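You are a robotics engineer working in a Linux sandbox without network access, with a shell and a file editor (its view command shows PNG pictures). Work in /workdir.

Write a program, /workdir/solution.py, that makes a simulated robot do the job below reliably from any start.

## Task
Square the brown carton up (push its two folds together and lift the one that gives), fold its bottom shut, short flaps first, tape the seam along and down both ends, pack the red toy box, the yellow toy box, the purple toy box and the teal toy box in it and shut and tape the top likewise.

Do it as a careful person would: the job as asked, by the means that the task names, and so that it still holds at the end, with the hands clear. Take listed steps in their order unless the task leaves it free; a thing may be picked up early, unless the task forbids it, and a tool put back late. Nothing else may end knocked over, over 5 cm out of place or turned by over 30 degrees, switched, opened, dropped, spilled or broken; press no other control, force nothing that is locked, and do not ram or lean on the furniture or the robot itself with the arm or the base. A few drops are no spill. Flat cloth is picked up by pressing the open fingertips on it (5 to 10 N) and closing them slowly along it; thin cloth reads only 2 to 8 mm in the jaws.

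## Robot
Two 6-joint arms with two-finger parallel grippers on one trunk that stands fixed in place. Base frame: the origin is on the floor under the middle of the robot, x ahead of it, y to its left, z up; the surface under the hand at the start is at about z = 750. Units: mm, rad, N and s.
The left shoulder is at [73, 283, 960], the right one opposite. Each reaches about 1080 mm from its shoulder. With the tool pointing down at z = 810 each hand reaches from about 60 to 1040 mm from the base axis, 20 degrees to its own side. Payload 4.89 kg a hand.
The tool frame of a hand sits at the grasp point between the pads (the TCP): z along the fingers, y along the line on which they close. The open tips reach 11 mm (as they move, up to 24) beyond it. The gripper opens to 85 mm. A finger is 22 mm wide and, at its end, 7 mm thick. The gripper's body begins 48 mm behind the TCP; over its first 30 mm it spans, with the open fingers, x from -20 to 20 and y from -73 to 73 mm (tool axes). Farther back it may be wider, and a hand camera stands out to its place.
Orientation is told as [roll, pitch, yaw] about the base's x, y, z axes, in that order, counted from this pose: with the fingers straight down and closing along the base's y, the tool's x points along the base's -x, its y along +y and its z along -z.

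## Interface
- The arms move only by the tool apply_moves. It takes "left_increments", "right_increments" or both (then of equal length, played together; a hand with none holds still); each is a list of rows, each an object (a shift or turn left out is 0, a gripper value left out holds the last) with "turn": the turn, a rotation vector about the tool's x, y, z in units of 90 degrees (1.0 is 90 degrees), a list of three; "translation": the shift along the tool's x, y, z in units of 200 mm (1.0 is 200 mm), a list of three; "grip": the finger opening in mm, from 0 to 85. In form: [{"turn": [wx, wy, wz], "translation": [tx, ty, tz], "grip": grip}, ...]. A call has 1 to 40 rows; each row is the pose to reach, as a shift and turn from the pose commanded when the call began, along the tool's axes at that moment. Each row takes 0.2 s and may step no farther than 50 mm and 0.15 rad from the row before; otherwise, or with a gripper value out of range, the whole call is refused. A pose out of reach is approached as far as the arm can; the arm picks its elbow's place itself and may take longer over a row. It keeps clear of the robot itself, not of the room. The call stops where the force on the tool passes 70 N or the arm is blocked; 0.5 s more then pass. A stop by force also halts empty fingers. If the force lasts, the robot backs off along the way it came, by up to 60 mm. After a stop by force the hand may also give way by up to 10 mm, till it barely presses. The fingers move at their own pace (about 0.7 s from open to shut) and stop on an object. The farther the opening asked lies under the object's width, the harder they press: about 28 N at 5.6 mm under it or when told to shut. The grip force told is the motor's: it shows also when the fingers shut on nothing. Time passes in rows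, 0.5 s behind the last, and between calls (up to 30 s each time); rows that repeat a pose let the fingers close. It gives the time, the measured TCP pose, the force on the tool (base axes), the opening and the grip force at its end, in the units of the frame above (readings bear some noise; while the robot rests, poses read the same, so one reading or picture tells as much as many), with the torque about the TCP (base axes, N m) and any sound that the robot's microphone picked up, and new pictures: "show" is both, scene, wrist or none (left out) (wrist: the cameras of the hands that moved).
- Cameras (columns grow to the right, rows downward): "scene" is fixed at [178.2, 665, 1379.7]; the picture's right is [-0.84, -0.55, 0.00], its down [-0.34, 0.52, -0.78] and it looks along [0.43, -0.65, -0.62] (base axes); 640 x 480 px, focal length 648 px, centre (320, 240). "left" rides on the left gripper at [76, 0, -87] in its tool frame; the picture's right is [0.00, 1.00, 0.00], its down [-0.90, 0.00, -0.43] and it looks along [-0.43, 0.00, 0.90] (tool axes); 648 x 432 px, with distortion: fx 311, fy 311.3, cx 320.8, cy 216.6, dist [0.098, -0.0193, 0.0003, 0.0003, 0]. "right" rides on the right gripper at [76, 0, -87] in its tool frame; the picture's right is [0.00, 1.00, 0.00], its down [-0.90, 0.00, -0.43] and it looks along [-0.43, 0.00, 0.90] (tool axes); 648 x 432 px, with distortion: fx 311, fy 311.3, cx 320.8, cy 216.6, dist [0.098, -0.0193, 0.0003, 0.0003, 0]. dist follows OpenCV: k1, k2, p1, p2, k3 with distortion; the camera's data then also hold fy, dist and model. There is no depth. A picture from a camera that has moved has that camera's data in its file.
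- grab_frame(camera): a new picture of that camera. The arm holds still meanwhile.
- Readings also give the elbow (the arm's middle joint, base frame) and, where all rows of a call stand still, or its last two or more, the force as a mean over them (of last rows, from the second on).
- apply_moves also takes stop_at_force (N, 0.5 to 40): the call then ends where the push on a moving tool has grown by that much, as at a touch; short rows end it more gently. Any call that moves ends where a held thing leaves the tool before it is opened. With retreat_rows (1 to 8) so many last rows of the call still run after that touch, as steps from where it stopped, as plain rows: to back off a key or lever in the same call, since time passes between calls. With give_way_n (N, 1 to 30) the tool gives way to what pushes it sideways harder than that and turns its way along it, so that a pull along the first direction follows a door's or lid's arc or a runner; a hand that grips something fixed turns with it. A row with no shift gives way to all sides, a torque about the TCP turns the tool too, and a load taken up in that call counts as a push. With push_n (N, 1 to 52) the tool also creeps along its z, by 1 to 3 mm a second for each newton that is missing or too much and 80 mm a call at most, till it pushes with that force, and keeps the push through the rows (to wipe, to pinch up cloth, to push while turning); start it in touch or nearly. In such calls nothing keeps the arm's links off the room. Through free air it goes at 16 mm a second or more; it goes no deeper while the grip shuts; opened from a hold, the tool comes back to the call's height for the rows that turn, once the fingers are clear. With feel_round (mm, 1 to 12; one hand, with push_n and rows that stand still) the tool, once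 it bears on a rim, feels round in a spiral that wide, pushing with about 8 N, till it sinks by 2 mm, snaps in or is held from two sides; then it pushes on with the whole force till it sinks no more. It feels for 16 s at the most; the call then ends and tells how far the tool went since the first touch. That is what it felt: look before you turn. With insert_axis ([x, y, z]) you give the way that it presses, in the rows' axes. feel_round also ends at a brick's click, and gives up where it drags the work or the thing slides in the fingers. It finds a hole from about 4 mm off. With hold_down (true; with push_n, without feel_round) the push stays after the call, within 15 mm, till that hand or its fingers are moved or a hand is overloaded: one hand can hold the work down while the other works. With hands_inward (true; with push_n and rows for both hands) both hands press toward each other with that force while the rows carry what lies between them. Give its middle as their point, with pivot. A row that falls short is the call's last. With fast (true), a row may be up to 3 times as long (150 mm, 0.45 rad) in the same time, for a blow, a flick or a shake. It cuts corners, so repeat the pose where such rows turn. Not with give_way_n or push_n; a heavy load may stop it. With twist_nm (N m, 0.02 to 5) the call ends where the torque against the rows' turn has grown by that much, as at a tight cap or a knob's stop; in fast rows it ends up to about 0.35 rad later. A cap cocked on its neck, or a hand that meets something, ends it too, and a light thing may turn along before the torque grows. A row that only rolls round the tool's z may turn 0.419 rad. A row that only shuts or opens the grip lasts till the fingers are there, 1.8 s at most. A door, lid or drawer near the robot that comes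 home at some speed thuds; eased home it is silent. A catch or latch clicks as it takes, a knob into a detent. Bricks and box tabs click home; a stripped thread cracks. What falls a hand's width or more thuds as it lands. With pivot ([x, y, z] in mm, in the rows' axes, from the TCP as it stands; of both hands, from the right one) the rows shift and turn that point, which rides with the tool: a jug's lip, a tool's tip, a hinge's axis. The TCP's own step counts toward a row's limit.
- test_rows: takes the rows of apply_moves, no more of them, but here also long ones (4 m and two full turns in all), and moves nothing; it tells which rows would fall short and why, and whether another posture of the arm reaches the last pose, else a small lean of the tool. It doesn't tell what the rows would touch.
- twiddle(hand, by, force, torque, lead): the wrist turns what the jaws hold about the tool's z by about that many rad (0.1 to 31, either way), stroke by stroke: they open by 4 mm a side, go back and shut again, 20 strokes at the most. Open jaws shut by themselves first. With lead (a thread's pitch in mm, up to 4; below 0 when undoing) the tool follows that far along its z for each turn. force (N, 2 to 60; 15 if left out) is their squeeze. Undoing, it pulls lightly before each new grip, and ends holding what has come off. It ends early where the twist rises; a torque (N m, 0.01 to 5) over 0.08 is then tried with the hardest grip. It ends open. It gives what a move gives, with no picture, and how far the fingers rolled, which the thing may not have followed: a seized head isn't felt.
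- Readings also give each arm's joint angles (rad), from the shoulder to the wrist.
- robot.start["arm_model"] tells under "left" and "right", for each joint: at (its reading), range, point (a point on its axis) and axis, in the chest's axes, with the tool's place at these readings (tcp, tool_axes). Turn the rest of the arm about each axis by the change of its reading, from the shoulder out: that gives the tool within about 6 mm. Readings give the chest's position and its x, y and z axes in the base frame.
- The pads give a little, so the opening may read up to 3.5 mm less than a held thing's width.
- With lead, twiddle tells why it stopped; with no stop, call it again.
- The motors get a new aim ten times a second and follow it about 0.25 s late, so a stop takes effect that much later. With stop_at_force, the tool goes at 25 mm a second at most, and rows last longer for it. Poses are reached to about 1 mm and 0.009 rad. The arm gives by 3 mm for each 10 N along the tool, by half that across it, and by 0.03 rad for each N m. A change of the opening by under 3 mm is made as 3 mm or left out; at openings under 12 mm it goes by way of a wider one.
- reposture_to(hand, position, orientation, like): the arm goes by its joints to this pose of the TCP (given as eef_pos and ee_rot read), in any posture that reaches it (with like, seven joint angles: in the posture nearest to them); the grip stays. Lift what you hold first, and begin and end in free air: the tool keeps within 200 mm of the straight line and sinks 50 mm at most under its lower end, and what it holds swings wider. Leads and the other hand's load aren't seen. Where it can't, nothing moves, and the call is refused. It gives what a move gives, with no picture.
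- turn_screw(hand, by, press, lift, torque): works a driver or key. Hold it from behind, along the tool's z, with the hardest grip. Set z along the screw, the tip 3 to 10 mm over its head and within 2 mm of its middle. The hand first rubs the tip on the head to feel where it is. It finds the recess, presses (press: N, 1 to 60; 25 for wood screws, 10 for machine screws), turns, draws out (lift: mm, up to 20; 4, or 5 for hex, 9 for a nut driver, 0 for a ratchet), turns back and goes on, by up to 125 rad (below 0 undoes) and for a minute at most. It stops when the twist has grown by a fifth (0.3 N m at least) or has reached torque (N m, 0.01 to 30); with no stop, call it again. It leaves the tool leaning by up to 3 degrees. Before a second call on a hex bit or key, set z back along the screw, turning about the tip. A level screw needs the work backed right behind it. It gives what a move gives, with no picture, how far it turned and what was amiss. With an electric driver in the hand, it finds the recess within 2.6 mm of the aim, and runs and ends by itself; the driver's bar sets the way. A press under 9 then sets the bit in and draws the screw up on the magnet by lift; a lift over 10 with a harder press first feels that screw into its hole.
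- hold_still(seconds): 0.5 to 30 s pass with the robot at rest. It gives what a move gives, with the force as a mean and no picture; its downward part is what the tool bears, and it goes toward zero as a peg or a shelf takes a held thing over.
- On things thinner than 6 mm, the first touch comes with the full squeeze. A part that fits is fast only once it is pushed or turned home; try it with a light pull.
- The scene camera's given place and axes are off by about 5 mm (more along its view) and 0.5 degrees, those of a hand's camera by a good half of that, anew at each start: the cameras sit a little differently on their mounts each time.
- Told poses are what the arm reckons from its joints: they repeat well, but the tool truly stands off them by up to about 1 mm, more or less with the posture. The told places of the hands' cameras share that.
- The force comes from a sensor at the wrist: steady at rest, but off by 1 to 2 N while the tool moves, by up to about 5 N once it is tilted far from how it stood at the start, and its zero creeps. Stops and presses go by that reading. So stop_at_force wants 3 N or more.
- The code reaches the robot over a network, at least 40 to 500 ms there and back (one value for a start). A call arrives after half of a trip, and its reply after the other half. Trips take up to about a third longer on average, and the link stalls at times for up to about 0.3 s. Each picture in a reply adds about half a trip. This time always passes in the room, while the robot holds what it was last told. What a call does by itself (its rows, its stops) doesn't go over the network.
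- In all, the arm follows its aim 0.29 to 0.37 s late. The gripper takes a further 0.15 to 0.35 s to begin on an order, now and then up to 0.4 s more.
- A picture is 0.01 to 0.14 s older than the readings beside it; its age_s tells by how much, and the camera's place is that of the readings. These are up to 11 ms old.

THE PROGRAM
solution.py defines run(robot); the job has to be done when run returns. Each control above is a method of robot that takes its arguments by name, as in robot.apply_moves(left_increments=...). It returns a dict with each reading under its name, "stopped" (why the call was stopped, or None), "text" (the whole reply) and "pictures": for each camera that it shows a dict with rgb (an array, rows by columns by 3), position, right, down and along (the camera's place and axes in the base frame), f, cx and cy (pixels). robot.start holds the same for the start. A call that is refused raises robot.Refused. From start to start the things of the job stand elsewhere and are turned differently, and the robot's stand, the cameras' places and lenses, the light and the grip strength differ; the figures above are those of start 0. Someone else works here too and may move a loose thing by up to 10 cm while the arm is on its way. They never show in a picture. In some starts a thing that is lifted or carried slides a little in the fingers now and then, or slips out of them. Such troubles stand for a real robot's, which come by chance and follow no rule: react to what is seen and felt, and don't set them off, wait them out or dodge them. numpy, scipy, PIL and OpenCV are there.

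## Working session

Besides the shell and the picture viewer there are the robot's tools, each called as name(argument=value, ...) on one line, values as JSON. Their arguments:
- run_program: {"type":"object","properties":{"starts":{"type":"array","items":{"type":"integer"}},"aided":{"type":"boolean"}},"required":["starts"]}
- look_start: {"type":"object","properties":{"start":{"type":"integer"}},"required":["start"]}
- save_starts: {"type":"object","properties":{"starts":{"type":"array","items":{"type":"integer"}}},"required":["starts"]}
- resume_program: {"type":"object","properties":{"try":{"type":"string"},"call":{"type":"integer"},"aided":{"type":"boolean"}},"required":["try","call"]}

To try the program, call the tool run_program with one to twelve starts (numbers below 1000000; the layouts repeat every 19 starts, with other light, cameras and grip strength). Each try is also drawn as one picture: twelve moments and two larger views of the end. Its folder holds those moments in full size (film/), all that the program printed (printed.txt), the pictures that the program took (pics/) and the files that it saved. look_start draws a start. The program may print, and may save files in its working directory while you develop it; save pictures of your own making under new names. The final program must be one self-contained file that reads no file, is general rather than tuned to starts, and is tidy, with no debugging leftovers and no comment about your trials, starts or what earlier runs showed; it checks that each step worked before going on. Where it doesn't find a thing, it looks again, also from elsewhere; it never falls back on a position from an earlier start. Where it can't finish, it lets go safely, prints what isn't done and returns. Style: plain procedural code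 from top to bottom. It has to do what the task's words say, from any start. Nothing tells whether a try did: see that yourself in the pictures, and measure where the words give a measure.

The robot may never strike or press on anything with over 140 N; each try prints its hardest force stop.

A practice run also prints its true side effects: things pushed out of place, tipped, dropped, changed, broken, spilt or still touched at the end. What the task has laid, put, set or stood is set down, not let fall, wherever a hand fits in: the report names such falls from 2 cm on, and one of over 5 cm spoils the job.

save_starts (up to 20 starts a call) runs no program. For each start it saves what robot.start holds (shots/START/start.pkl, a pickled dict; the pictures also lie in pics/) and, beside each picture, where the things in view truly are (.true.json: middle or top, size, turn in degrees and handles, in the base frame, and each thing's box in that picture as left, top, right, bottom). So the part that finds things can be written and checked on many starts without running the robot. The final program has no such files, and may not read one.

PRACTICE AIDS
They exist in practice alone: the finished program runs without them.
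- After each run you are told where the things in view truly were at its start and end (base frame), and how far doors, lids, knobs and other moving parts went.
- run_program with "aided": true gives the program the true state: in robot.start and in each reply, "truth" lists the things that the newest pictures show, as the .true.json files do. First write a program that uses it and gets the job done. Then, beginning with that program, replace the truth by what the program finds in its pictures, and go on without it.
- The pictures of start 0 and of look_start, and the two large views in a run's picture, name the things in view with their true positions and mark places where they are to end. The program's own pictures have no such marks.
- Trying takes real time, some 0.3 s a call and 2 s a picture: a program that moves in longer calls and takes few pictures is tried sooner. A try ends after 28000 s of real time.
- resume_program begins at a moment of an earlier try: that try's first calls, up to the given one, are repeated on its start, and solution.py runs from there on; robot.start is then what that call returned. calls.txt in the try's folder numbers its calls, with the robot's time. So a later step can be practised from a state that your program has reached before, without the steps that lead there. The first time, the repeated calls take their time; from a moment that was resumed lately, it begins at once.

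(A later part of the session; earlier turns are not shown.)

View /workdir/view/m1.png

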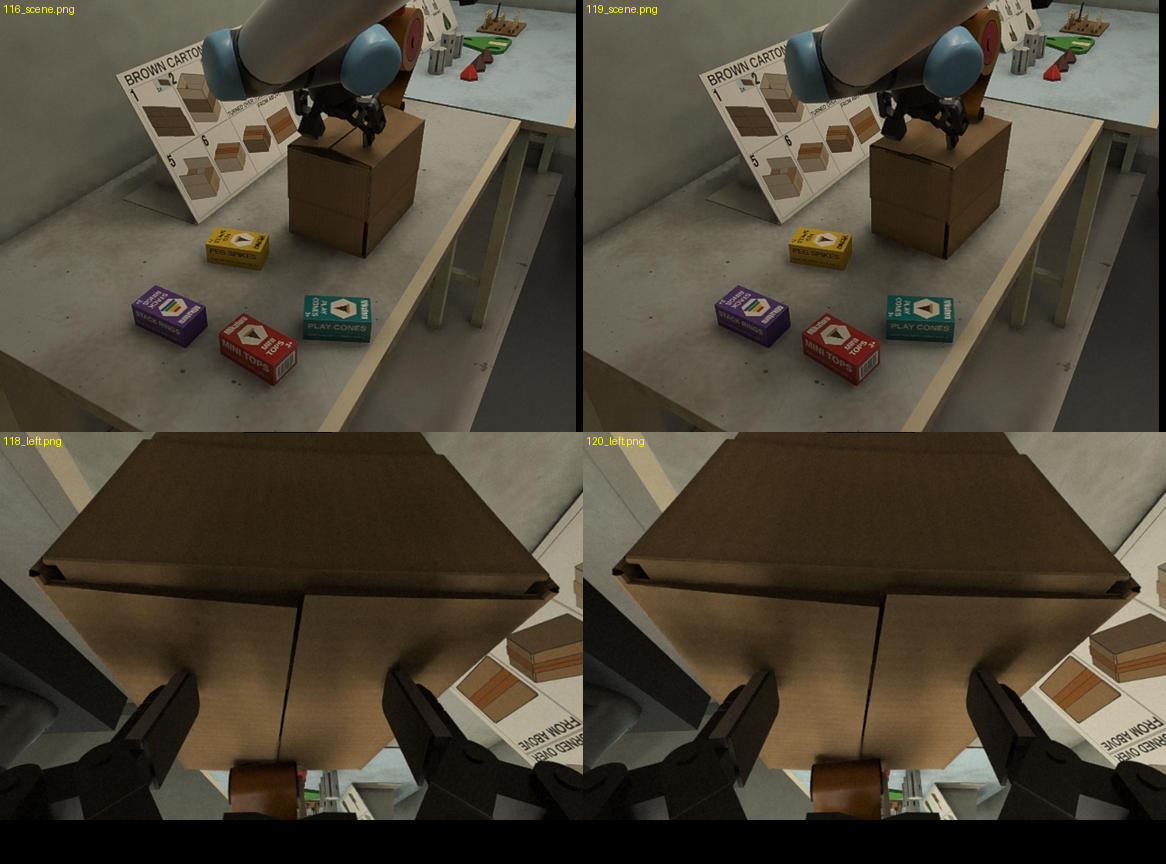

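```bash
cd /workdir/dev; ls; cat base.py; cat sq.py flip.py flap.py gun.py
```

```text
base.py
e1.py
e10.py
e11.py
e12.py
e13.py
e14.py
e15.py
e16.py
e17.py
e18.py
e2.py
e3.py
e4.py
e5.py
e6.py
e7.py
e8.py
e9.py
flap.py
flip.py
gun.py
last.sh
mk.sh
model.py
mont.py
p1.py
p2.py
p3.py
p4.py
probe_rows.pkl
sq.py
vis.py
import numpy as np, cv2, json, os, sys, time
from scipy.spatial.transform import Rotation as Rot
np.set_printoptions(precision=1, suppress=True, linewidth=200)
R0 = np.diag([-1.0, 1.0, -1.0])
HANDS = ("left", "right")
S = {}
import builtins
def print(*a):
    with open("log.txt", "a") as f: builtins.print(*a, file=f)
def V(*a): return np.array(a, float)
def unit(v):
    v = np.asarray(v, float); return v / np.linalg.norm(v)
def rot(axis, deg): return Rot.from_rotvec(unit(axis) * np.radians(deg)).as_matrix()
def pose(p, R):
    T = np.eye(4); T[:3, :3] = R; T[:3, 3] = p; return T
def frame(z, x=None, y=None):
    z = unit(z)
    if x is not None:
        x = unit(np.asarray(x, float) - z * np.dot(x, z)); y = np.cross(z, x)
    else:
        y = unit(np.asarray(y, float) - z * np.dot(y, z)); x = np.cross(y, z)
    return np.column_stack([x, y, z])
def shifted(T, d): return pose(T[:3, 3] + np.asarray(d, float), T[:3, :3])
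def about(T, point, axis, deg):
    R = rot(axis, deg); return pose(point + R @ (T[:3, 3] - point), R @ T[:3, :3])
def measured(hand, r=None):
    r = r or S["last"]
    return pose(r[hand + "_eef_pos"], Rot.from_euler("xyz", r[hand + "_ee_rot"]).as_matrix() @ R0)
def force(hand): return np.array(S["last"][hand + "_contact_force"], float)
def begin(robot):
    S["robot"] = robot; S["last"] = robot.start; S["n"] = 0
    S["cmd"] = {h: measured(h) for h in HANDS}
    S["truth"] = {}
    note(robot.start)
def note(r):
    S["last"] = r
    for t in r.get("truth") or []: S["truth"][t["name"]] = dict(t, at=S["n"])
def sync(*hands):
    for h in hands or HANDS: S["cmd"][h] = measured(h)
def blend(A, B, t):
    w = Rot.from_matrix(A[:3, :3].T @ B[:3, :3]).as_rotvec()
    return pose(A[:3, 3] + t * (B[:3, 3] - A[:3, 3]), A[:3, :3] @ Rot.from_rotvec(t * w).as_matrix())
def gap(A, B):
    return np.linalg.norm(B[:3, 3] - A[:3, 3]), Rot.from_matrix(A[:3, :3].T @ B[:3, :3]).magnitude()
def move(left=None, right=None, gl=None, gr=None, step=40.0, turn=0.13, rest=0, tag="", quiet=False, carry=False, **opt):
    ways = {}
    for h, w, g in (("left", left, gl), ("right", right, gr)):
        if w is None and g is None: continue
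        w = [S["cmd"][h]] if w is None else (list(w) if isinstance(w, (list, tuple)) else [w])
        ways[h] = w
    grips = {"left": gl, "right": gr}
    legs = max(len(w) for w in ways.values())
    for h in ways: ways[h] = [S["cmd"][h]] + ways[h] + [ways[h][-1]] * (legs - len(ways[h]))
    rows = {h: [] for h in ways}
    for k in range(legs):
        n = 1
        for h in ways:
            d, a = gap(ways[h][k], ways[h][k + 1]); n = max(n, int(np.ceil(d / step - 1e-6)), int(np.ceil(a / turn - 1e-6)))
        for h in ways: rows[h] += [blend(ways[h][k], ways[h][k + 1], (i + 1) / n) for i in range(n)]
    for h in ways: rows[h] += [rows[h][-1]] * rest
    total = len(next(iter(rows.values())))
    show = opt.pop("show", None)
    i = 0
    while i < total:
        j = min(total, i + 40)
        for h in ways:
            for k in range(i, j):
                if gap(S["cmd"][h], rows[h][k])[1] > 2.9: j = k; break
        args = dict(opt)
        for h in ways:
            C = S["cmd"][h]; inc = []
            for T in rows[h][i:j]:
                D = np.linalg.inv(C) @ T
                row = {"translation": (D[:3, 3] / 200).tolist(), "turn": (Rot.from_matrix(D[:3, :3]).as_rotvec() / (np.pi / 2)).tolist()}
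                if grips[h] is not None: row["grip"] = float(grips[h])
                inc.append(row)
            args[h + "_increments"] = inc
        if show and j == total: args["show"] = show
        r = S["robot"].apply_moves(**args); S["n"] += 1; note(r)
        for h in ways: S["cmd"][h] = rows[h][j - 1]
        why = r["stopped"] or ""
        if "measured one" in why: sync()
        elif why or "push_n" in opt or "give_way_n" in opt or "out of reach" in r["text"]: sync(*ways)
        if "left the tool" in why and not carry:
            report(tag + " (cont)", list(ways))
            i += min(j - i - 1, int(why.split("row ")[1].split()[0].strip(":")) - 1)
            S["again"] = S.get("again", 0) + 1
            for h in ways:
                if gap(S["cmd"][h], rows[h][i])[0] > 48 or gap(S["cmd"][h], rows[h][i])[1] > 0.145: i = max(0, i - 1)
            continue
        if why or "out of reach" in r["text"]: break
        i = j
    if not quiet: report(tag, list(ways))
    return r
def report(tag, hands=HANDS):
    r = S["last"]
    s = "#%d t=%.1f %s" % (S["n"], r["time"], tag)
    for h in hands:
        M = measured(h); d, a = gap(M, S["cmd"][h])
        f = lambda v, p="%.0f": ",".join(p % x for x in v)
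        s += " | %s %s e%.1f/%.1f F%s w%.1f" % (h[0].upper(), f(M[:3, 3]), d, np.degrees(a), f(force(h), "%.1f"), r[h + "_grip_width"])
    if r["stopped"]: s += " STOP: " + str(r["stopped"]).replace("the force on the tool changed by as much as was asked","touch").split("; the commanded pose now")[0][:150]
    known = ("time", "left_", "right_", "chest", "pictures", "truth", "left joints", "right joints", "stopped in")
    extra = [l for l in r["text"].split("\n") if l and not l.startswith(known + ("hardest press", "stops so far"))]
    if extra: s += " TXT: " + " / ".join(extra)[:400]
    print(s)
def snap(cam):
    r = S["robot"].grab_frame(camera=cam); S["n"] += 1
    for t in r.get("truth") or []: S["truth"][t["name"]] = dict(t, at=S["n"])
    return r["pictures"][cam]
CAM_R = np.column_stack([[0, 1, 0], [-0.9023, 0, -0.4311], [-0.4311, 0, 0.9023]])
CAM_P = V(76, 0, -87)
def view_pose(eye, target, right):
    C = pose(eye, frame(np.asarray(target, float) - np.asarray(eye, float), x=right))
    return C @ np.linalg.inv(pose(CAM_P, CAM_R))
def down(p, yaw=0.0): return pose(p, rot([0, 0, 1], yaw) @ R0)
def tprint(*keys):
    for n, t in S["truth"].items():
        if not keys or any(k in n for k in keys):
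            print("   ", n, {k: v for k, v in t.items() if k in ("centre", "top", "yaw", "tilt", "now", "pivot", "axis", "size")})
UP = V(0, 0, 1)
def angles():
    T = S["truth"]
    s = " ".join("%s%s=%d%s" % (n.split()[2][0], n.split()[3][0].upper(), t["now"], "" if t["at"] >= S["n"] - 2 else "?") for n, t in sorted(T.items(), key=lambda k: k[0].split()[::-1]) if "now" in t and n.startswith("brown"))
    c = T.get("brown carton")
    print("     ", s, c and (c["centre"], c["yaw"], c["tilt"], "" if c["at"] >= S["n"] - 2 else "?"))
def reach(w): return np.sqrt(57.0 ** 2 - (w / 2 - 6) ** 2) - 32.8
def tip_pose(p, R, w, ex=0.0, ey=0.0):
    return pose(np.asarray(p, float) - R @ V(ex, ey, reach(w)), R)
def cs(d): return np.cos(np.radians(d))
def sn(d): return np.sin(np.radians(d))
def square_up(F, e, SHIFT=140, PEAK=160):
    """F: left fold on the table, e: toward the right fold."""
    h = np.cross(UP, e)
    def lean(d, deg): return frame(d * sn(deg) - UP * cs(deg), x=-d)
    P = lambda s, z: F + e * s + UP * z
    L = lambda s, z, l=0: tip_pose(P(s, z), lean(e, l), 0, ex=-11)
    def R(s, z, l=0):
        M = lean(-e, l); return pose(P(s, z) - M @ V(-11, 0, 24 - 5), M)
    def corner(th): return V(220 + 150 * cs(th), 2 + 150 * sn(th))
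    def fold(th, squeeze, tilt=0):
        v = corner(th); d = np.linalg.norm(v) + 2 - squeeze; ph = np.degrees(np.arctan2(v[1], v[0])) + tilt
        return R(-1 + d * cs(ph), 3 + d * sn(ph), -ph)
    move(left=L(-8, 150), right=R(378, 150), gl=0, gr=0, tag="over")
    move(left=L(-8, 20), right=R(378, 25), tag="down")
    move(left=[L(-8, 2), L(-1, 2)], right=[R(378, 7), R(365, 7)], step=5, tag="in")
    move(right=[fold(2, 8, 4), fold(2, 20, 8.5), fold(2, 22, 10), fold(45, 0)], step=4, tag="pop", show="scene"); angles()
    def ll(th, s=0):
        l = max(0, th - 65); return L(-1 + s, 2 + 22 * sn(l), l)
    ts = np.linspace(45, 90, 7)[1:]
    move(right=[fold(t, 0) for t in ts], left=[ll(t) for t in ts], step=12, tag="crease", show="scene"); angles()
    ts = (80, 70, 60, 50, 40, 28)
    move(right=[fold(t, 0) for t in ts] + [shifted(fold(28, 0), 6 * e)], left=[ll(t) for t in ts], step=15, tag="back", show="scene"); angles()
    W = 45
    def vee(th, ds=0, dz=0):
        tau = min(25, (180 - th) * 0.3)
        M = frame(-e * sn(tau) - UP * cs(tau), x=-h)
        c = corner(th); ey = np.sign(M[:, 1] @ -e) * W / 2
        back = W * cs(25) + W * sn(25) * np.tan(np.radians(np.clip(90 - th, 0, 25)))
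        return tip_pose(P(c[0] - back + ds, c[1] + 1 + dz), M, W, ey=ey)
    move(right=[shifted(S["cmd"]["right"], 70 * UP), vee(28, 12, 70)], gr=W, step=25, tag="vee over")
    move(right=[vee(28, 12, 0), vee(28, 0, 0)], step=10, tag="vee", show="both"); angles()
    ts = np.linspace(28, 90, 9)[1:]; sh = lambda t: min(SHIFT, 150 * (cs(28) - cs(t)) * 1.07)
    move(right=[vee(t, sh(t), 1) for t in ts], left=[ll(t, sh(t)) for t in ts], step=8, tag="vee 90", show="both"); angles()
    move(right=vee(90, SHIFT, -3), step=3, tag="press", show="both", rest=3); angles()
    move(right=vee(90, SHIFT, -3), left=[L(SHIFT - 30, 30, 25), L(-80, 200, 0)], tag="left away", show="both"); angles()
    for a, b in ((90, 120), (120, PEAK), (PEAK, 110), (110, 90)):
        move(right=[vee(t, SHIFT, -2) for t in np.linspace(a, b, 9)[1:]], step=10, tag="to %d" % b, show="both", rest=2); angles()
    move(right=[vee(90, SHIFT + 3, 6), vee(90, SHIFT + 15, 80)], step=6, tag="off", show="both"); angles()
    return h
def clamp_poses(C, e, roll, half, lam=55):
    h = np.cross(UP, e); out = []
    for d in (e, -e):
        M = frame(-UP * cs(lam) + d * sn(lam), x=-h); yin = M[:, 1] * np.sign(M[:, 1] @ d)
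        T = pose(C - d * half - 24 * M[:, 2] - 7 * yin, M); out.append(about(T, C, np.cross(UP, h), roll))
    return out
def both(seq, **k):
    return move(left=[p[0] for p in seq], right=[p[1] for p in seq], **k)
def flip(C, e, C2, e2=None, r0=-40, sq=109.5, zmid=910):
    e2 = e if e2 is None else e2
    both([clamp_poses(C + 150 * UP, e, r0 / 2, 150), clamp_poses(C, e, r0, 135)], gl=0, gr=0, tag="beside")
    both([clamp_poses(C, e, r0, 118), clamp_poses(C, e, r0, sq)], step=5, rest=2, tag="squeeze", show="both"); angles()
    seq = []
    for t in np.linspace(0, 1, 9):
        P = C + (C2 - C) * t; P[2] = max(P[2], zmid - 40 * abs(t - 0.6)) + 0
        seq.append(clamp_poses(P, unit(e + (e2 - e) * t), r0 + 90 * t, sq))
    both(seq[:5], step=15, turn=0.08, rest=2, tag="half", show="both"); angles()
    both(seq[5:] + [clamp_poses(C2 + 5 * UP, e2, r0 + 90, sq)], step=15, turn=0.08, rest=2, tag="turned", show="both"); angles()
    both([clamp_poses(C2 - 1 * UP, e2, r0 + 90, sq)], step=3, rest=2, tag="down")
    both([clamp_poses(C2, e2, r0 + 90, 118), clamp_poses(C2, e2, r0 + 90, 140), clamp_poses(C2 + 180 * UP, e2, 0, 170)], step=20, tag="free", show="both"); angles()
def flap_tip(hinge, out, phi, r, M, half):
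    """closed fingers with axes M pressing a flap that is folded by phi; half: half the tip's width across the hinge"""
    n = out * cs(phi) + UP * sn(phi); d = UP * cs(phi) - out * sn(phi)
    side = unit(out - M[:, 2] * (out @ M[:, 2]))
    k = np.clip((n @ side) * 4, -1, 1)
    return pose(hinge + d * r + n * 1.5 + side * half * k - 24 * M[:, 2], M)
ROLLER = V(139, -50, 0)
def gun_lying():
    t = S["truth"]["red tape gun"]; return pose(t["centre"], rot(UP, t["yaw"]))
def gun_grasp(u, alpha, dz=4):
    """tool pose in the gun's frame"""
    z = V(sn(alpha), 0, -cs(alpha)); return pose(V(u, -17, dz), frame(z, x=V(-1, 0, -0.01)))
def gun_at(P, s, psi):
    u = -(cs(psi) * s + sn(psi) * UP); w = np.cross(UP, s); R = np.column_stack([u, np.cross(w, u), w])
    return pose(P - R @ ROLLER, R)
def gun_report(H):
    t = S["truth"]["red tape gun"]; G = measured("right") @ np.linalg.inv(H); Gi = np.linalg.inv(G)
    f = lambda p: (Gi @ np.r_[p, 1])[:3]
    print("      gun centre in expected frame", f(t["centre"]), "handle", f(t["handles"][0]), "M", np.round(S["last"]["right_moment"], 2).tolist(), "gf", S["last"]["right_gripper_force"], "" if t["at"] >= S["n"] - 2 else "?")
def grasp(alpha, side=1, u=-58, dz=0):
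    H = pose(V(u, -17, 4), frame(-UP, x=V(side, 0, 0))); return shifted(about(H, V(u + 8, -17, -17), V(0, 1, 0), -alpha), dz * UP)
def refit(H):
    t = S["truth"]["red tape gun"]; G = measured("right") @ np.linalg.inv(H); Gi = np.linalg.inv(G)
    c, hd = [(Gi @ np.r_[p, 1])[:3] for p in (t["centre"], t["handles"][0])]
    a = np.degrees(np.arctan2(hd[2] - c[2], c[0] - hd[0]))
    print("refit", c, a)
    return np.linalg.inv(pose(V(c[0], 0, c[2]), rot([0, 1, 0], a))) @ H
```

```bash
cd /workdir/dev; cat e14.py e16.py e18.py; cat model.py; cat last.sh mk.sh; ls ../runs
```

```text
def run(robot):
    begin(robot)
    e = rot(UP, -89) @ V(1, 0, 0); C = V(487.5, -200, 876)
    def f(phi, d=V(0, 0, 0), o=0):
        return [shifted(flap_tip(C + s * 112 + UP * 47, s, phi, 58, frame(-UP * cs(20) - s * sn(20), x=s), 11), d + o * s) for s in (-e, e)]
    both([f(0, 60 * UP, 20), f(0, o=8)], gl=0, gr=0, tag="beside")
    for peak in (45, 90, 110, 135, 150):
        both([f(p) for p in np.linspace(0, peak, 12)], step=10, rest=3, tag="to %d" % peak, stop_at_force=10, show="both"); angles()
        both([f(p) for p in np.linspace(peak, 0, 12)], step=15, rest=2, tag="back", show="both"); angles()
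    note(robot.hold_still(seconds=30)); snap("left"); angles()
def run(robot):
    begin(robot)
    e = rot(UP, -90.5) @ V(1, 0, 0); h = np.cross(UP, e); C = V(487, -199, 876)
    def f(phi, d=V(0, 0, 0), o=0):
        out = []
        for s, n in ((-e, -h), (e, h)):
            M = frame(-UP * cs(30) - s * sn(30), x=-h); low = M[:, 1] * -np.sign(M[2, 1])
            out.append(shifted(flap_tip(C + n * 77 + UP * 51, n, phi, 52, M, 11), d + o * n - 7 * low))
        return out
    move(left=shifted(S["cmd"]["left"], 70 * UP), right=shifted(S["cmd"]["right"], 70 * UP))
    both([f(0, 70 * UP, 20), f(0, o=8)], gl=0, gr=0, tag="beside")
    now = 0
    for peak in (20, 45, 70, 92):
        r = both([f(p) for p in np.linspace(now, peak, 4)], step=10, rest=3, tag="to %d" % peak, stop_at_force=20, show="both"); angles(); now = peak
        if r["stopped"]: return
    both([f(p) for p in np.linspace(92, 30, 6)] + [f(30, 70 * UP)], step=15, tag="back", show="both"); angles()
    tprint("bottom flap", "inside")
    G0 = pose(V(516, -571, 779), rot(UP, 10)); H = grasp(35, dz=3); T = G0 @ H
    s = -e
    M = frame(-UP * cs(25) - s * sn(25), x=s)
    hold = lambda z: tip_pose(C + s * 70 + UP * (52.5 + z), M, 85, ex=11)
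    move(right=shifted(T, 150 * UP), left=hold(80), gr=50, gl=85, tag="over", show="both")
    move(left=hold(8), step=10, rest=2, tag="straddle", show="both"); angles()
    move(left=hold(-4), step=3, rest=2, tag="straddle", show="both"); angles()
    move(right=[shifted(T, -50 * T[:3, 2]), T], step=20, tag="down")
    move(gr=0, rest=5, tag="shut", show="both"); gun_report(H)
    move(right=shifted(T, 30 * UP), step=8, rest=3, tag="lift", show="both", carry=True); gun_report(H)
    move(right=shifted(T, 200 * UP), step=20, rest=3, tag="lift", show="both", carry=True); gun_report(H)
    move(right=gun_at(C - s * 160 + UP * 60, s, 85) @ H, step=25, turn=0.1, rest=3, tag="turned", show="both", carry=True); gun_report(H)
def run(robot):
    begin(robot)
    e = rot(UP, -92) @ V(1, 0, 0); h = np.cross(UP, e); C = V(487, -198.5, 929); s = -e
    snap("right"); H = refit(grasp(35, dz=3))
    at = lambda a, z, psi: gun_at(C + s * a + UP * z, s, psi) @ H
    def go(ws, tag, **k):
        r = move(right=[at(*w) for w in ws], tag=tag, carry=True, **dict(dict(step=6, turn=0.06, rest=2), **k))
        P = (measured("right") @ np.linalg.inv(H) @ np.r_[ROLLER, 1])[:3] - C
        print("      roller s %.1f t %.1f z %.1f" % (P @ s, P @ h, P[2]), "mean", r.get("right_mean force"), "M", r["right_moment"], "L", r["left_contact_force"]); return P
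    go([(-140, -55, 85)], "beside", step=20)
    P = go([(-115, -55, 85)], "touch", stop_at_force=3, step=3, rest=0)
    a = P @ s
    go([(a + 7, -55, 85)], "press", rest=5, show="both")
    go([(a + 7, -35, 85)], "up"); go([(a + 7, -15, 85)], "up"); go([(a + 7, 0, 85)], "up")
    go([(a + 9, 8, 85), (a + 16, 11, 85), (-100, 10, 80)], "corner", show="both")
    go([(-70, 10, 75)], "along"); snap("left")
    go([(-20, 10, 75)], "along", show="both"); snap("left"); angles()
import numpy as np, pickle, cv2
from base import V, unit, rot, pose, frame, shifted, about, blend, gap, reach, R0, UP, down, Rot, view_pose
AM = pickle.load(open('/workdir/shots/0/start.pkl', 'rb'))['arm_model']
CH = V(0, 0, 960)
J = [0, 1, 3, 4, 5, 6]
HOME = {h: np.array(AM[h]['at'])[J] for h in AM}
RANGE = np.array(AM['left']['range'])[J]
def chain(h, q):
    m = AM[h]; T = np.eye(4); out = []
    for k, j in enumerate(J):
        p = np.array(m['point'][j]) + CH; R = Rot.from_rotvec(unit(m['axis'][j]) * (q[k] - m['at'][j])).as_matrix()
        out.append((T[:3, :3] @ p + T[:3, 3], T[:3, :3] @ unit(m['axis'][j])))
        T = T @ pose(p - R @ p, R)
    return out, T @ pose(np.array(m['tcp']) + CH, np.array(m['tool_axes']).T)
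def ik(h, T, q):
    q = q.copy()
    for it in range(40):
        c, F = chain(h, q)
        e = np.r_[(T[:3, 3] - F[:3, 3]) / 300, Rot.from_matrix(T[:3, :3] @ F[:3, :3].T).as_rotvec()]
        if np.abs(e).max() < 2e-4: break
        Jm = np.array([np.r_[np.cross(a, F[:3, 3] - p) / 300, a] for p, a in c]).T
        d = Jm.T @ np.linalg.solve(Jm @ Jm.T + 1e-4 * np.eye(6), e)
        q = np.clip(q + d * min(1, 0.3 / np.abs(d).max()), RANGE[:, 0], RANGE[:, 1])
    return q, np.abs(e).max()
def follow(h, Ts, q=None):
    q = HOME[h] if q is None else q
    for T in Ts if isinstance(Ts, list) else [Ts]:
        A = chain(h, q)[1]; d, a = gap(A, T); n = int(max(d / 80, a / 0.25)) + 1
        for i in range(n): q, e = ik(h, blend(A, T, (i + 1) / n), q)
    return q, e
def spheres(h, q):
    c, F = chain(h, q); z = F[:3, 2]; wc = F[:3, 3] - 242 * z
    side = unit(c[1][0] - c[0][0]); el_in = c[2][0] + side * 131
    segs = [(c[1][0], el_in, 56), (el_in + side * 20, c[2][0], 58), (c[2][0], c[3][0], 43), (c[3][0] - side * 15, c[4][0], 45),
            (c[4][0] - unit(wc - c[4][0]) * 15, wc, 45), (wc - 15 * z, wc + 105 * z, 42)]
    return np.array([np.r_[a + (b - a) * t, r] for a, b, r in segs for t in np.linspace(0, 1, int(np.linalg.norm(b - a) / 25) + 2)])
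def boxpts(c, half, R=np.eye(3), s=5.0):
    g = np.stack(np.meshgrid(*[np.linspace(-x, x, max(2, int(2 * x / s) + 1)) for x in half], indexing='ij'), -1).reshape(-1, 3)
    g = g[(np.abs(np.abs(g) - half) < 1e-6).any(1)]
    return g @ R.T + c
def link(a, b, hx, ht):
    a, b = V(0, *a), V(0, *b)
    return boxpts((a + b) / 2, V(hx, ht, np.linalg.norm(b - a) / 2 + ht * .6), frame(b - a, x=[1, 0, 0]))
_G = {}
def gripper(w):
    if w not in _G:
        r = reach(w); y = w / 2
        k = np.interp(w, [0, 58, 85], [55, 63, 64]), -np.interp(w, [0, 58, 85], [63, 80, 87])
        pad = boxpts(V(0, y + 3.5, r - 18.7), V(11, 3.5, 18.7), s=3.5)
        rest = np.vstack([boxpts(V(0, y + 9.5, r - 25), V(11, 2.5, 18)), link((y + 9, r - 46), (y + 25, r - 48), 14, 6),
                          link((y + 25, r - 48), k, 15, 6.5), link(k, (31, -88), 12, 6), link((y + 9, r - 46), (13, -80), 19, 5)])
        m = V(1, -1, 1); t = np.linspace(0, 2 * np.pi, 40)
        body = np.vstack([boxpts(V(0, 0, -75), V(15, 25, 27)), boxpts(V(-45, 0, -100), V(12, 19, 20))] +
                         [np.c_[38 * np.cos(t), 38 * np.sin(t), 0 * t - d] for d in range(98, 156, 6)])
        cam = np.vstack([boxpts(V(82, 0, -101), V(14, 21, 12.5), rot([0, 1, 0], -25.5)), boxpts(V(54, 0, -117), V(18, 10, 4), rot([0, 1, 0], -25))])
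        _G[w] = {'pad': np.vstack([pad, pad * m]), 'fing': np.vstack([rest, rest * m]), 'body': body, 'cam': cam}
    return _G[w]
def tf(T, P): return P @ T[:3, :3].T + T[:3, 3]
def sdf(box, P):
    T, half = box; d = np.abs((P - T[:3, 3]) @ T[:3, :3]) - half
    return np.linalg.norm(np.maximum(d, 0), axis=1) + np.minimum(d.max(1), 0)
def carton(T, fl={}):
    """T: centre of the walls; x along the long walls, z to the working end. fl: angles by name (L+ L- S+ S-, lower case for the other end)."""
    B = {}
    for n, nrm, dist, wid, hh in (('L+', V(0, 1, 0), 73.5, 110, 50.5), ('L-', V(0, -1, 0), 73.5, 110, 50.5), ('S+', V(1, 0, 0), 108.5, 75, 47), ('S-', V(-1, 0, 0), 108.5, 75, 47)):
        B['wall' + n] = (T @ pose(nrm * dist, frame(nrm, y=UP)), V(wid, hh, 1.5))
        for sg, nm in ((1, n), (-1, n.lower())):
            a = np.radians(fl.get(nm, 0)); d = sg * UP * np.cos(a) - nrm * np.sin(a)
            B[nm] = (T @ pose(nrm * dist + sg * UP * hh + d * 37, frame(nrm * np.cos(a) + sg * UP * np.sin(a), y=d)), V(wid - 4, 37, 1.5))
    return B
def table(x0=300, yaw=0): 
    R = rot(UP, yaw); return {'table': (pose(R @ V(x0 + 350, 0, 730), R), V(350, 2000, 20)), 'stand': (pose(V(50, 0, 770), np.eye(3)), V(100, 520, 25))}
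def hand_cloud(h, q, w):
    F = chain(h, q)[1]; parts = {k: np.c_[tf(F, P), np.zeros(len(P))] for k, P in gripper(w).items()}
    parts['arm'] = spheres(h, q); return parts
def near(parts, boxes, lim=15):
    out = []
    for k, P in parts.items():
        for n, b in boxes.items():
            d = (sdf(b, P[:, :3]) - P[:, 3]).min()
            if d < lim: out.append('%s-%s:%.0f' % (k, n, d))
    return ' '.join(out)
def between(A, B):
    from scipy.spatial.distance import cdist
    best = (1e9, '')
    for ka, a in A.items():
        for kb, b in B.items():
            a2, b2 = (a if ka == 'arm' else a[::3]), (b if kb == 'arm' else b[::3])
            best = min(best, (round((cdist(a2[:, :3], b2[:, :3]) - a2[:, 3:] - b2[:, 3]).min()), ka + '-' + kb))
    return best
def draw(name, clouds, boxes, centre, s=0.9, size=560):
    ims = []
    for r, u in ((V(0, -1, 0), V(1, 0, 0)), (V(0, -1, 0), UP), (V(1, 0, 0), UP)):
        im = np.full((size, size, 3), 255, np.uint8); px = lambda P: np.c_[size / 2 + s * (P - centre) @ r, size / 2 - s * (P - centre) @ u].astype(int)
        for parts, col in zip(clouds, ((200, 0, 0), (0, 0, 200), (0, 150, 0))):
            for k, P in parts.items():
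                for p, rr in zip(px(P[:, :3]), P[:, 3]): cv2.circle(im, tuple(p.tolist()), int(rr * s), col, 1 if rr else -1)
        for n, (T, half) in boxes.items():
            c = px(tf(T, np.array([[i, j, k] for i in (-1, 1) for j in (-1, 1) for k in (-1, 1)]) * half))
            for i in range(8):
                for b in (1, 2, 4):
                    if not i & b: cv2.line(im, tuple(c[i].tolist()), tuple(c[i | b].tolist()), (0, 90, 150), 1)
        ims.append(im)
    cv2.imwrite('/workdir/view/%s.png' % name, np.hstack(ims))
def self_gap(h, q, w=0):
    c, F = chain(h, q); P = hand_cloud(h, q, w); A = P['arm']
    side = unit(c[1][0] - c[0][0]); el_in = c[2][0] + side * 131
    up = np.array([np.r_[c[1][0] + (el_in - c[1][0]) * t, 56] for t in np.linspace(0, 1, 18)] + [np.r_[c[0][0][:2], z, 65] for z in (820, 870, 920, 960, 990)])
    pts = np.vstack([P['pad'][::5], P['fing'][::5], P['body'][::3], P['cam'][::3], A[-14:]])
    from scipy.spatial.distance import cdist
    d = (cdist(pts[:, :3], up[:, :3]) - pts[:, 3:] - up[:, 3]).min()
    allp = np.vstack([pts, A[20:]])
    mast = (np.hypot(allp[:, 0] + 20, allp[:, 1]) - allp[:, 3] - 90).min()
    return d, mast
def leaflet(c, yaw):
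    R = rot(UP, yaw); back = R[:, 1]; bottom = V(c[0], c[1], 750) - back * 96; top = V(c[0], c[1], 1015) + back * 40
    return {'leaf': (pose((bottom + top) / 2, frame(top - bottom, x=R[:, 0])), V(210, 3, 150))}
def check(tag, L, R, boxes, wl=0, wr=0, q=None, lim=12):
    q = q or {}; cl = {}; s = tag
    for h, T, w in (('left', L, wl), ('right', R, wr)):
        if T is None: continue
        q[h], e = follow(h, T, q.get(h)); cl[h] = hand_cloud(h, q[h], w)
        s += ' | %s %s%s self %.0f,%.0f %s' % (h[0], np.degrees(q[h]).round().astype(int).tolist(), ' ERR%.2f' % e if e > 0.003 else '', *self_gap(h, q[h], w), near(cl[h], boxes, lim))
    if len(cl) == 2: s += ' | %s %s' % between(cl['left'], cl['right'])
    print(s); return q, cl
#!/bin/bash
d=$(ls -d /workdir/runs/*/ | tail -1); echo $d; cat $d/log.txt | tail -${1:-200}; tail -8 $d/printed.txt; ls $d/pics | grep png | tr '\n' ' ' | tail -c ${2:-600}
#!/bin/bash
# usage: mk.sh file1 file2 ... -> solution.py
cd /workdir/dev; cat "$@" > ../solution.py; python3 -m py_compile ../solution.py && echo ok
002_start16
003_start0
004_start0
005_start1
006_start1
007_start1
008_start6
009_start1
010_start1
011_start1
012_start1
013_start1
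014_start1
015_start1
016_start1
017_start1
018_start1
019_start1
020_start1
021_start1
022_start1
023_start1
024_start1
025_start1
026_start1
```

```bash
cd /workdir; dev/last.sh 40 900; cat runs/026_start1/calls.txt | tail -14; ls runs/026_start1; cat dev/mont.py dev/vis.py; cat shots/1/pics/000_scene.true.json | head -c 5000
```

```text
/workdir/runs/026_start1/
refit [ 0.3  0.7 -4.4] 4.549372923248459
#2 t=225.5 beside | R 483,-353,1084 e0.6/0.2 F-0.7,1.0,-3.8 w22.0
      roller s -139.9 t -1.1 z -54.9 mean [-0.55, 0.94, -3.88] M [0.0, -0.11, -0.15] L [-0.3, -1.9, 9.9]
#3 t=228.2 touch | R 485,-334,1084 e0.0/0.0 F-0.8,0.3,-4.1 w22.0 STOP: stopped in row 9 (right hand): touch
      roller s -123.4 t 0.0 z -55.4 mean None M [-0.11, -0.14, -0.15] L [-0.6, -0.6, 7.9]
#4 t=230.3 press | R 484,-331,1084 e1.2/1.0 F-0.5,-4.1,-3.8 w22.0
      roller s -121.0 t 0.0 z -55.0 mean [-0.73, -4.05, -3.82] M [-1.02, -0.14, -0.19] L [-0.6, 0.8, 8.2]
#5 t=232.7 up | R 484,-332,1104 e2.0/0.7 F-0.9,-3.5,-4.6 w22.4 TXT: heard: rip
      roller s -120.8 t -0.0 z -35.3 mean [-0.8, -3.52, -4.51] M [-0.91, -0.12, -0.19] L [-0.6, 1.0, 8.2]
#6 t=234.8 up | R 485,-332,1124 e1.9/0.7 F-0.6,-3.2,-4.2 w22.4 TXT: heard: rip
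      roller s -120.8 t -0.2 z -15.3 mean [-0.79, -3.0, -4.26] M [-0.92, -0.08, -0.21] L [-0.6, 1.1, 8.6]
#7 t=236.7 up | R 484,-332,1140 e2.4/0.5 F-1.0,-2.9,-3.4 w22.4
      roller s -120.2 t 0.3 z 0.9 mean [-1.05, -3.0, -3.27] M [-0.72, -0.14, -0.17] L [-0.4, 0.6, 8.4]
#8 t=239.8 corner | R 486,-298,1150 e2.6/1.6 F-0.2,-5.4,-3.1 w22.8
      roller s -108.2 t 0.6 z 10.2 mean [-0.39, -5.59, -3.11] M [-1.28, -0.04, -0.15] L [-0.5, 2.9, 9.2]
#9 t=243.2 along | R 487,-248,1151 e3.1/0.5 F-1.3,-2.1,0.8 w27.7
      roller s -73.2 t -0.8 z 12.9 mean [-0.93, -4.44, -1.26] M [-0.73, -0.07, -0.08] L [-0.2, 0.2, 2.9]
#11 t=245.0 along | R 488,-243,1155 e0.0/0.0 F-1.3,0.9,-1.1 w22.0 STOP: stopped in row 1 (left hand): the held thing left the tool; the commanded pose is now the measured one
      roller s -65.7 t -0.3 z 16.2 mean None M [-0.05, -0.13, -0.14] L [0.2, -0.6, 1.7]
      bB=88 fB=87 lB=89 rB=89 bT=0 fT=0? lT=0 bW=88 lW=91 rW=91 ([405.0, -189.0, 876.0], -95.0, 90, '')
107_right.png 109_right.png 112_right.png 112_scene.png 116_right.png 116_scene.png 118_left.png 119_right.png 119_scene.png 120_left.png 67 220.8 s apply_moves
68 222.8 s apply_moves
69 223.2 s grab_frame
70 225.5 s apply_moves
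71 228.2 s apply_moves
72 230.3 s apply_moves
73 232.7 s apply_moves
74 234.8 s apply_moves
75 236.7 s apply_moves
76 239.8 s apply_moves
77 243.2 s apply_moves
78 243.5 s grab_frame
79 245.0 s apply_moves
80 245.6 s grab_frame
calls.txt
film
film.png
log.txt
pics
printed.txt
solution.py
import sys,glob
from PIL import Image, ImageDraw
# mont.py out cols scale files...
out,cols,sc=sys.argv[1],int(sys.argv[2]),float(sys.argv[3])
fs=sys.argv[4:]
ims=[Image.open(f).convert('RGB') for f in fs]
w=int(max(i.width for i in ims)*sc);h=int(max(i.height for i in ims)*sc)
W=Image.new('RGB',(w*cols,h*((len(ims)+cols-1)//cols)))
for k,(i,f) in enumerate(zip(ims,fs)):
    i=i.resize((int(i.width*sc),int(i.height*sc)),Image.LANCZOS)
    ImageDraw.Draw(i).text((3,3),f.split('/')[-1],fill=(255,255,0))
    W.paste(i,((k%cols)*w,(k//cols)*h))
W.save('/workdir/view/'+out+'.png')
import numpy as np, cv2, json
def load(path):
    c=json.load(open(path.replace('.png','.json')))
    c={k:(np.array(v,float) if isinstance(v,list) else v) for k,v in c.items()}
    c['rgb']=cv2.imread(path)[:,:,::-1].copy()
    return c
def project(c,P):
    d=np.asarray(P,float)-c['position']
    z=d@c['along']; x=(d@c['right'])/z; y=(d@c['down'])/z
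    if 'dist' in c:
        k1,k2,p1,p2,k3=c['dist']; r2=x*x+y*y; f=1+k1*r2+k2*r2**2+k3*r2**3
        x,y=x*f+2*p1*x*y+p2*(r2+2*x*x),y*f+p1*(r2+2*y*y)+2*p2*x*y
    return np.stack([c['cx']+c['f']*x,c['cy']+c.get('fy',c['f'])*y],-1)
def ray(c,uv):
    K=np.array([[c['f'],0,c['cx']],[0,c.get('fy',c['f']),c['cy']],[0,0,1]])
    n=cv2.undistortPoints(np.array(uv,float).reshape(-1,1,2),K,c.get('dist',np.zeros(5))).reshape(-1,2)
    return n[:,:1]*c['right']+n[:,1:]*c['down']+c['along']
def onz(c,uv,z):
    d=ray(c,uv); return c['position']+d*((z-c['position'][2])/d[:,2])[:,None]
def ortho(c,o,u,v,ur,vr,s,grid=10):
    U,Vv=np.meshgrid(np.arange(ur[0],ur[1],1/s),np.arange(vr[1],vr[0],-1/s))
    P=np.asarray(o)+U[...,None]*u+Vv[...,None]*v
    m=project(c,P).astype(np.float32)
    im=cv2.remap(c['rgb'],m[...,0],m[...,1],cv2.INTER_CUBIC)
    im=np.clip(im*1.5,0,255).astype(np.uint8)
    if grid:
        ov=im.copy()
        for a in range(int(np.ceil(ur[0]/grid))*grid,ur[1],grid):
            x=int((a-ur[0])*s); cv2.line(ov,(x,0),(x,im.shape[0]),(0,255,255),1); cv2.putText(im,str(a),(x+1,10),0,.35,(255,255,0));cv2.putText(ov,str(a),(x+1,10),0,.35,(255,255,0))
        for a in range(int(np.ceil(vr[0]/grid))*grid,vr[1],grid):
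            y=int((vr[1]-a)*s); cv2.line(ov,(0,y),(im.shape[1],y),(0,255,255),1); cv2.putText(im,str(a),(1,y-1),0,.35,(255,255,0));cv2.putText(ov,str(a),(1,y-1),0,.35,(255,255,0))
        im=cv2.addWeighted(im,.75,ov,.25,0)
    return im
def save(n,im): cv2.imwrite('/workdir/view/'+n+'.png',im[:,:,::-1])
{"time_s": 0.0, "things": [{"name": "brown carton", "centre": [487.0, -160.0, 752.0], "size": [220.0, 101.0, 4.0], "yaw": -90.0, "tilt": 0, "foot_top_z": [750.0, 753.0], "box": [324, 243, 423, 296]}, {"name": "red toy box", "centre": [440.0, 224.0, 770.0], "size": [52.0, 96.0, 40.0], "yaw": -95.0, "tilt": 0, "foot_top_z": [750.0, 790.0], "box": [235, 364, 326, 449]}, {"name": "brown carton inside", "top": [442.0, -160.0, 828.0], "size": [208.0, 138.0], "yaw": -90.0}, {"name": "yellow toy box", "centre": [604.0, 19.0, 770.0], "size": [52.0, 96.0, 40.0], "yaw": 106.0, "tilt": 0, "foot_top_z": [750.0, 790.0], "box": [228, 252, 299, 301]}, {"name": "purple toy box", "centre": [596.0, 206.0, 770.0], "size": [52.0, 96.0, 40.0], "yaw": 90.0, "tilt": 0, "foot_top_z": [750.0, 790.0], "box": [146, 317, 231, 387]}, {"name": "teal toy box", "centre": [382.0, 90.0, 770.0], "size": [52.0, 96.0, 40.0], "yaw": 116.0, "tilt": 0, "foot_top_z": [750.0, 790.0], "box": [336, 328, 413, 381]}, {"name": "leaflet", "centre": [821.0, -235.0, 883.0], "size": [420.0, 193.0, 265.0], "yaw": -90.0, "tilt": 0, "foot_top_z": [750.0, 1015.0], "box": [128, 24, 340, 251]}, {"name": "brown carton back top flap", "centre": [576.0, -310.0, 761.0], "handles": [[606.0, -310.0, 761.0]], "moves": "turns", "axis": [0.0, 1.0, 0.0], "pivot": [538.0, -310.0, 761.0], "now": 0.0, "shut_open": [90.0, 0.0], "box": [330, 169, 415, 227]}, {"name": "brown carton back wall", "centre": [487.0, -310.0, 761.0], "moves": "turns",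 "axis": [-1.0, 0.0, 0.0], "pivot": [487.0, -420.0, 759.0], "now": 178.0, "shut_open": [90.0, 0.0], "box": [366, 177, 465, 244]}, {"name": "brown carton front top flap", "centre": [576.0, -160.0, 752.0], "handles": [[606.0, -160.0, 752.0]], "moves": "turns", "axis": [0.0, -1.0, 0.0], "pivot": [538.0, -160.0, 752.0], "now": 0.0, "shut_open": [90.0, 0.0], "box": [289, 217, 366, 275]}, {"name": "brown carton left top flap", "centre": [572.0, -125.0, 758.0], "handles": [[602.0, -125.0, 758.0]], "moves": "turns", "axis": [0.0, 1.0, -0.03], "pivot": [534.0, -125.0, 758.0], "now": 0.0, "shut_open": [90.0, 0.0], "box": [287, 217, 368, 273]}, {"name": "brown carton back bottom flap", "centre": [398.0, -310.0, 761.0], "handles": [[369.0, -345.0, 761.0]], "moves": "turns", "axis": [0.0, -1.0, 0.0], "pivot": [436.0, -310.0, 761.0], "now": 0.0, "shut_open": [90.0, 0.0], "box": [422, 190, 503, 256]}, {"name": "brown carton left wall", "centre": [487.0, -125.0, 758.0], "moves": "turns", "axis": [-1.0, 0.0, 0.0], "pivot": [487.0, -200.0, 759.0], "now": 2.0, "shut_open": [90.0, 0.0], "box": [326, 228, 419, 293]}, {"name": "red tape gun", "centre": [516.0, -571.0, 779.0], "size": [307.0, 125.0, 58.0], "yaw": 10.0, "tilt": 0, "foot_top_z": [750.0, 808.0], "handles": [[427.0, -604.0, 779.0]], "box": [390, 114, 530, 165]}, {"name": "brown carton front bottom flap", "centre": [398.0, -160.0, 752.0], "handles": [[368.0, -124.0, 752.0]], "moves": "turns", "axis": [0.0, 1.0, 0.0], "pivot": [436.0, -160.0, 752.0], "now": 0.0, "shut_open": [90.0, 0.0], "box": [383, 240, 477, 311]}, {"name": "brown carton left bottom flap", "centre": [402.0, -125.0, 758.0], "handles": [[372.0, -149.0, 759.0]], "moves": "turns", "axis": [0.0, -1.0, 0.03], "pivot": [440.0, -125.0, 758.0], "now": 0.0, "shut_open": [90.0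, 0.0], "box": [381, 243, 461, 308]}]}
```

View /workdir/start0/pics/000_scene.png

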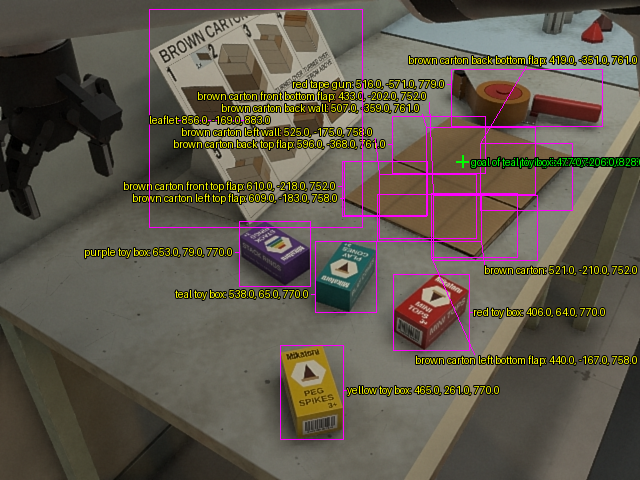

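```bash
cd /workdir; ls view | head -80; ls runs/008_start6/pics runs/002_start16/pics | grep png | tr '\n' ' '; cd runs/026_start1/pics; python3 ../../../dev/mont.py a 2 1 116_right.png 116_scene.png 118_left.png 119_right.png
```

```text
a.png
b.png
m1.png
m2.png
s0.png
000_left.png 000_right.png 000_scene.png 000_left.png 000_right.png 000_scene.png 005_left.png 007_left.png 010_left.png 012_left.png 015_left.png 017_left.png 
```

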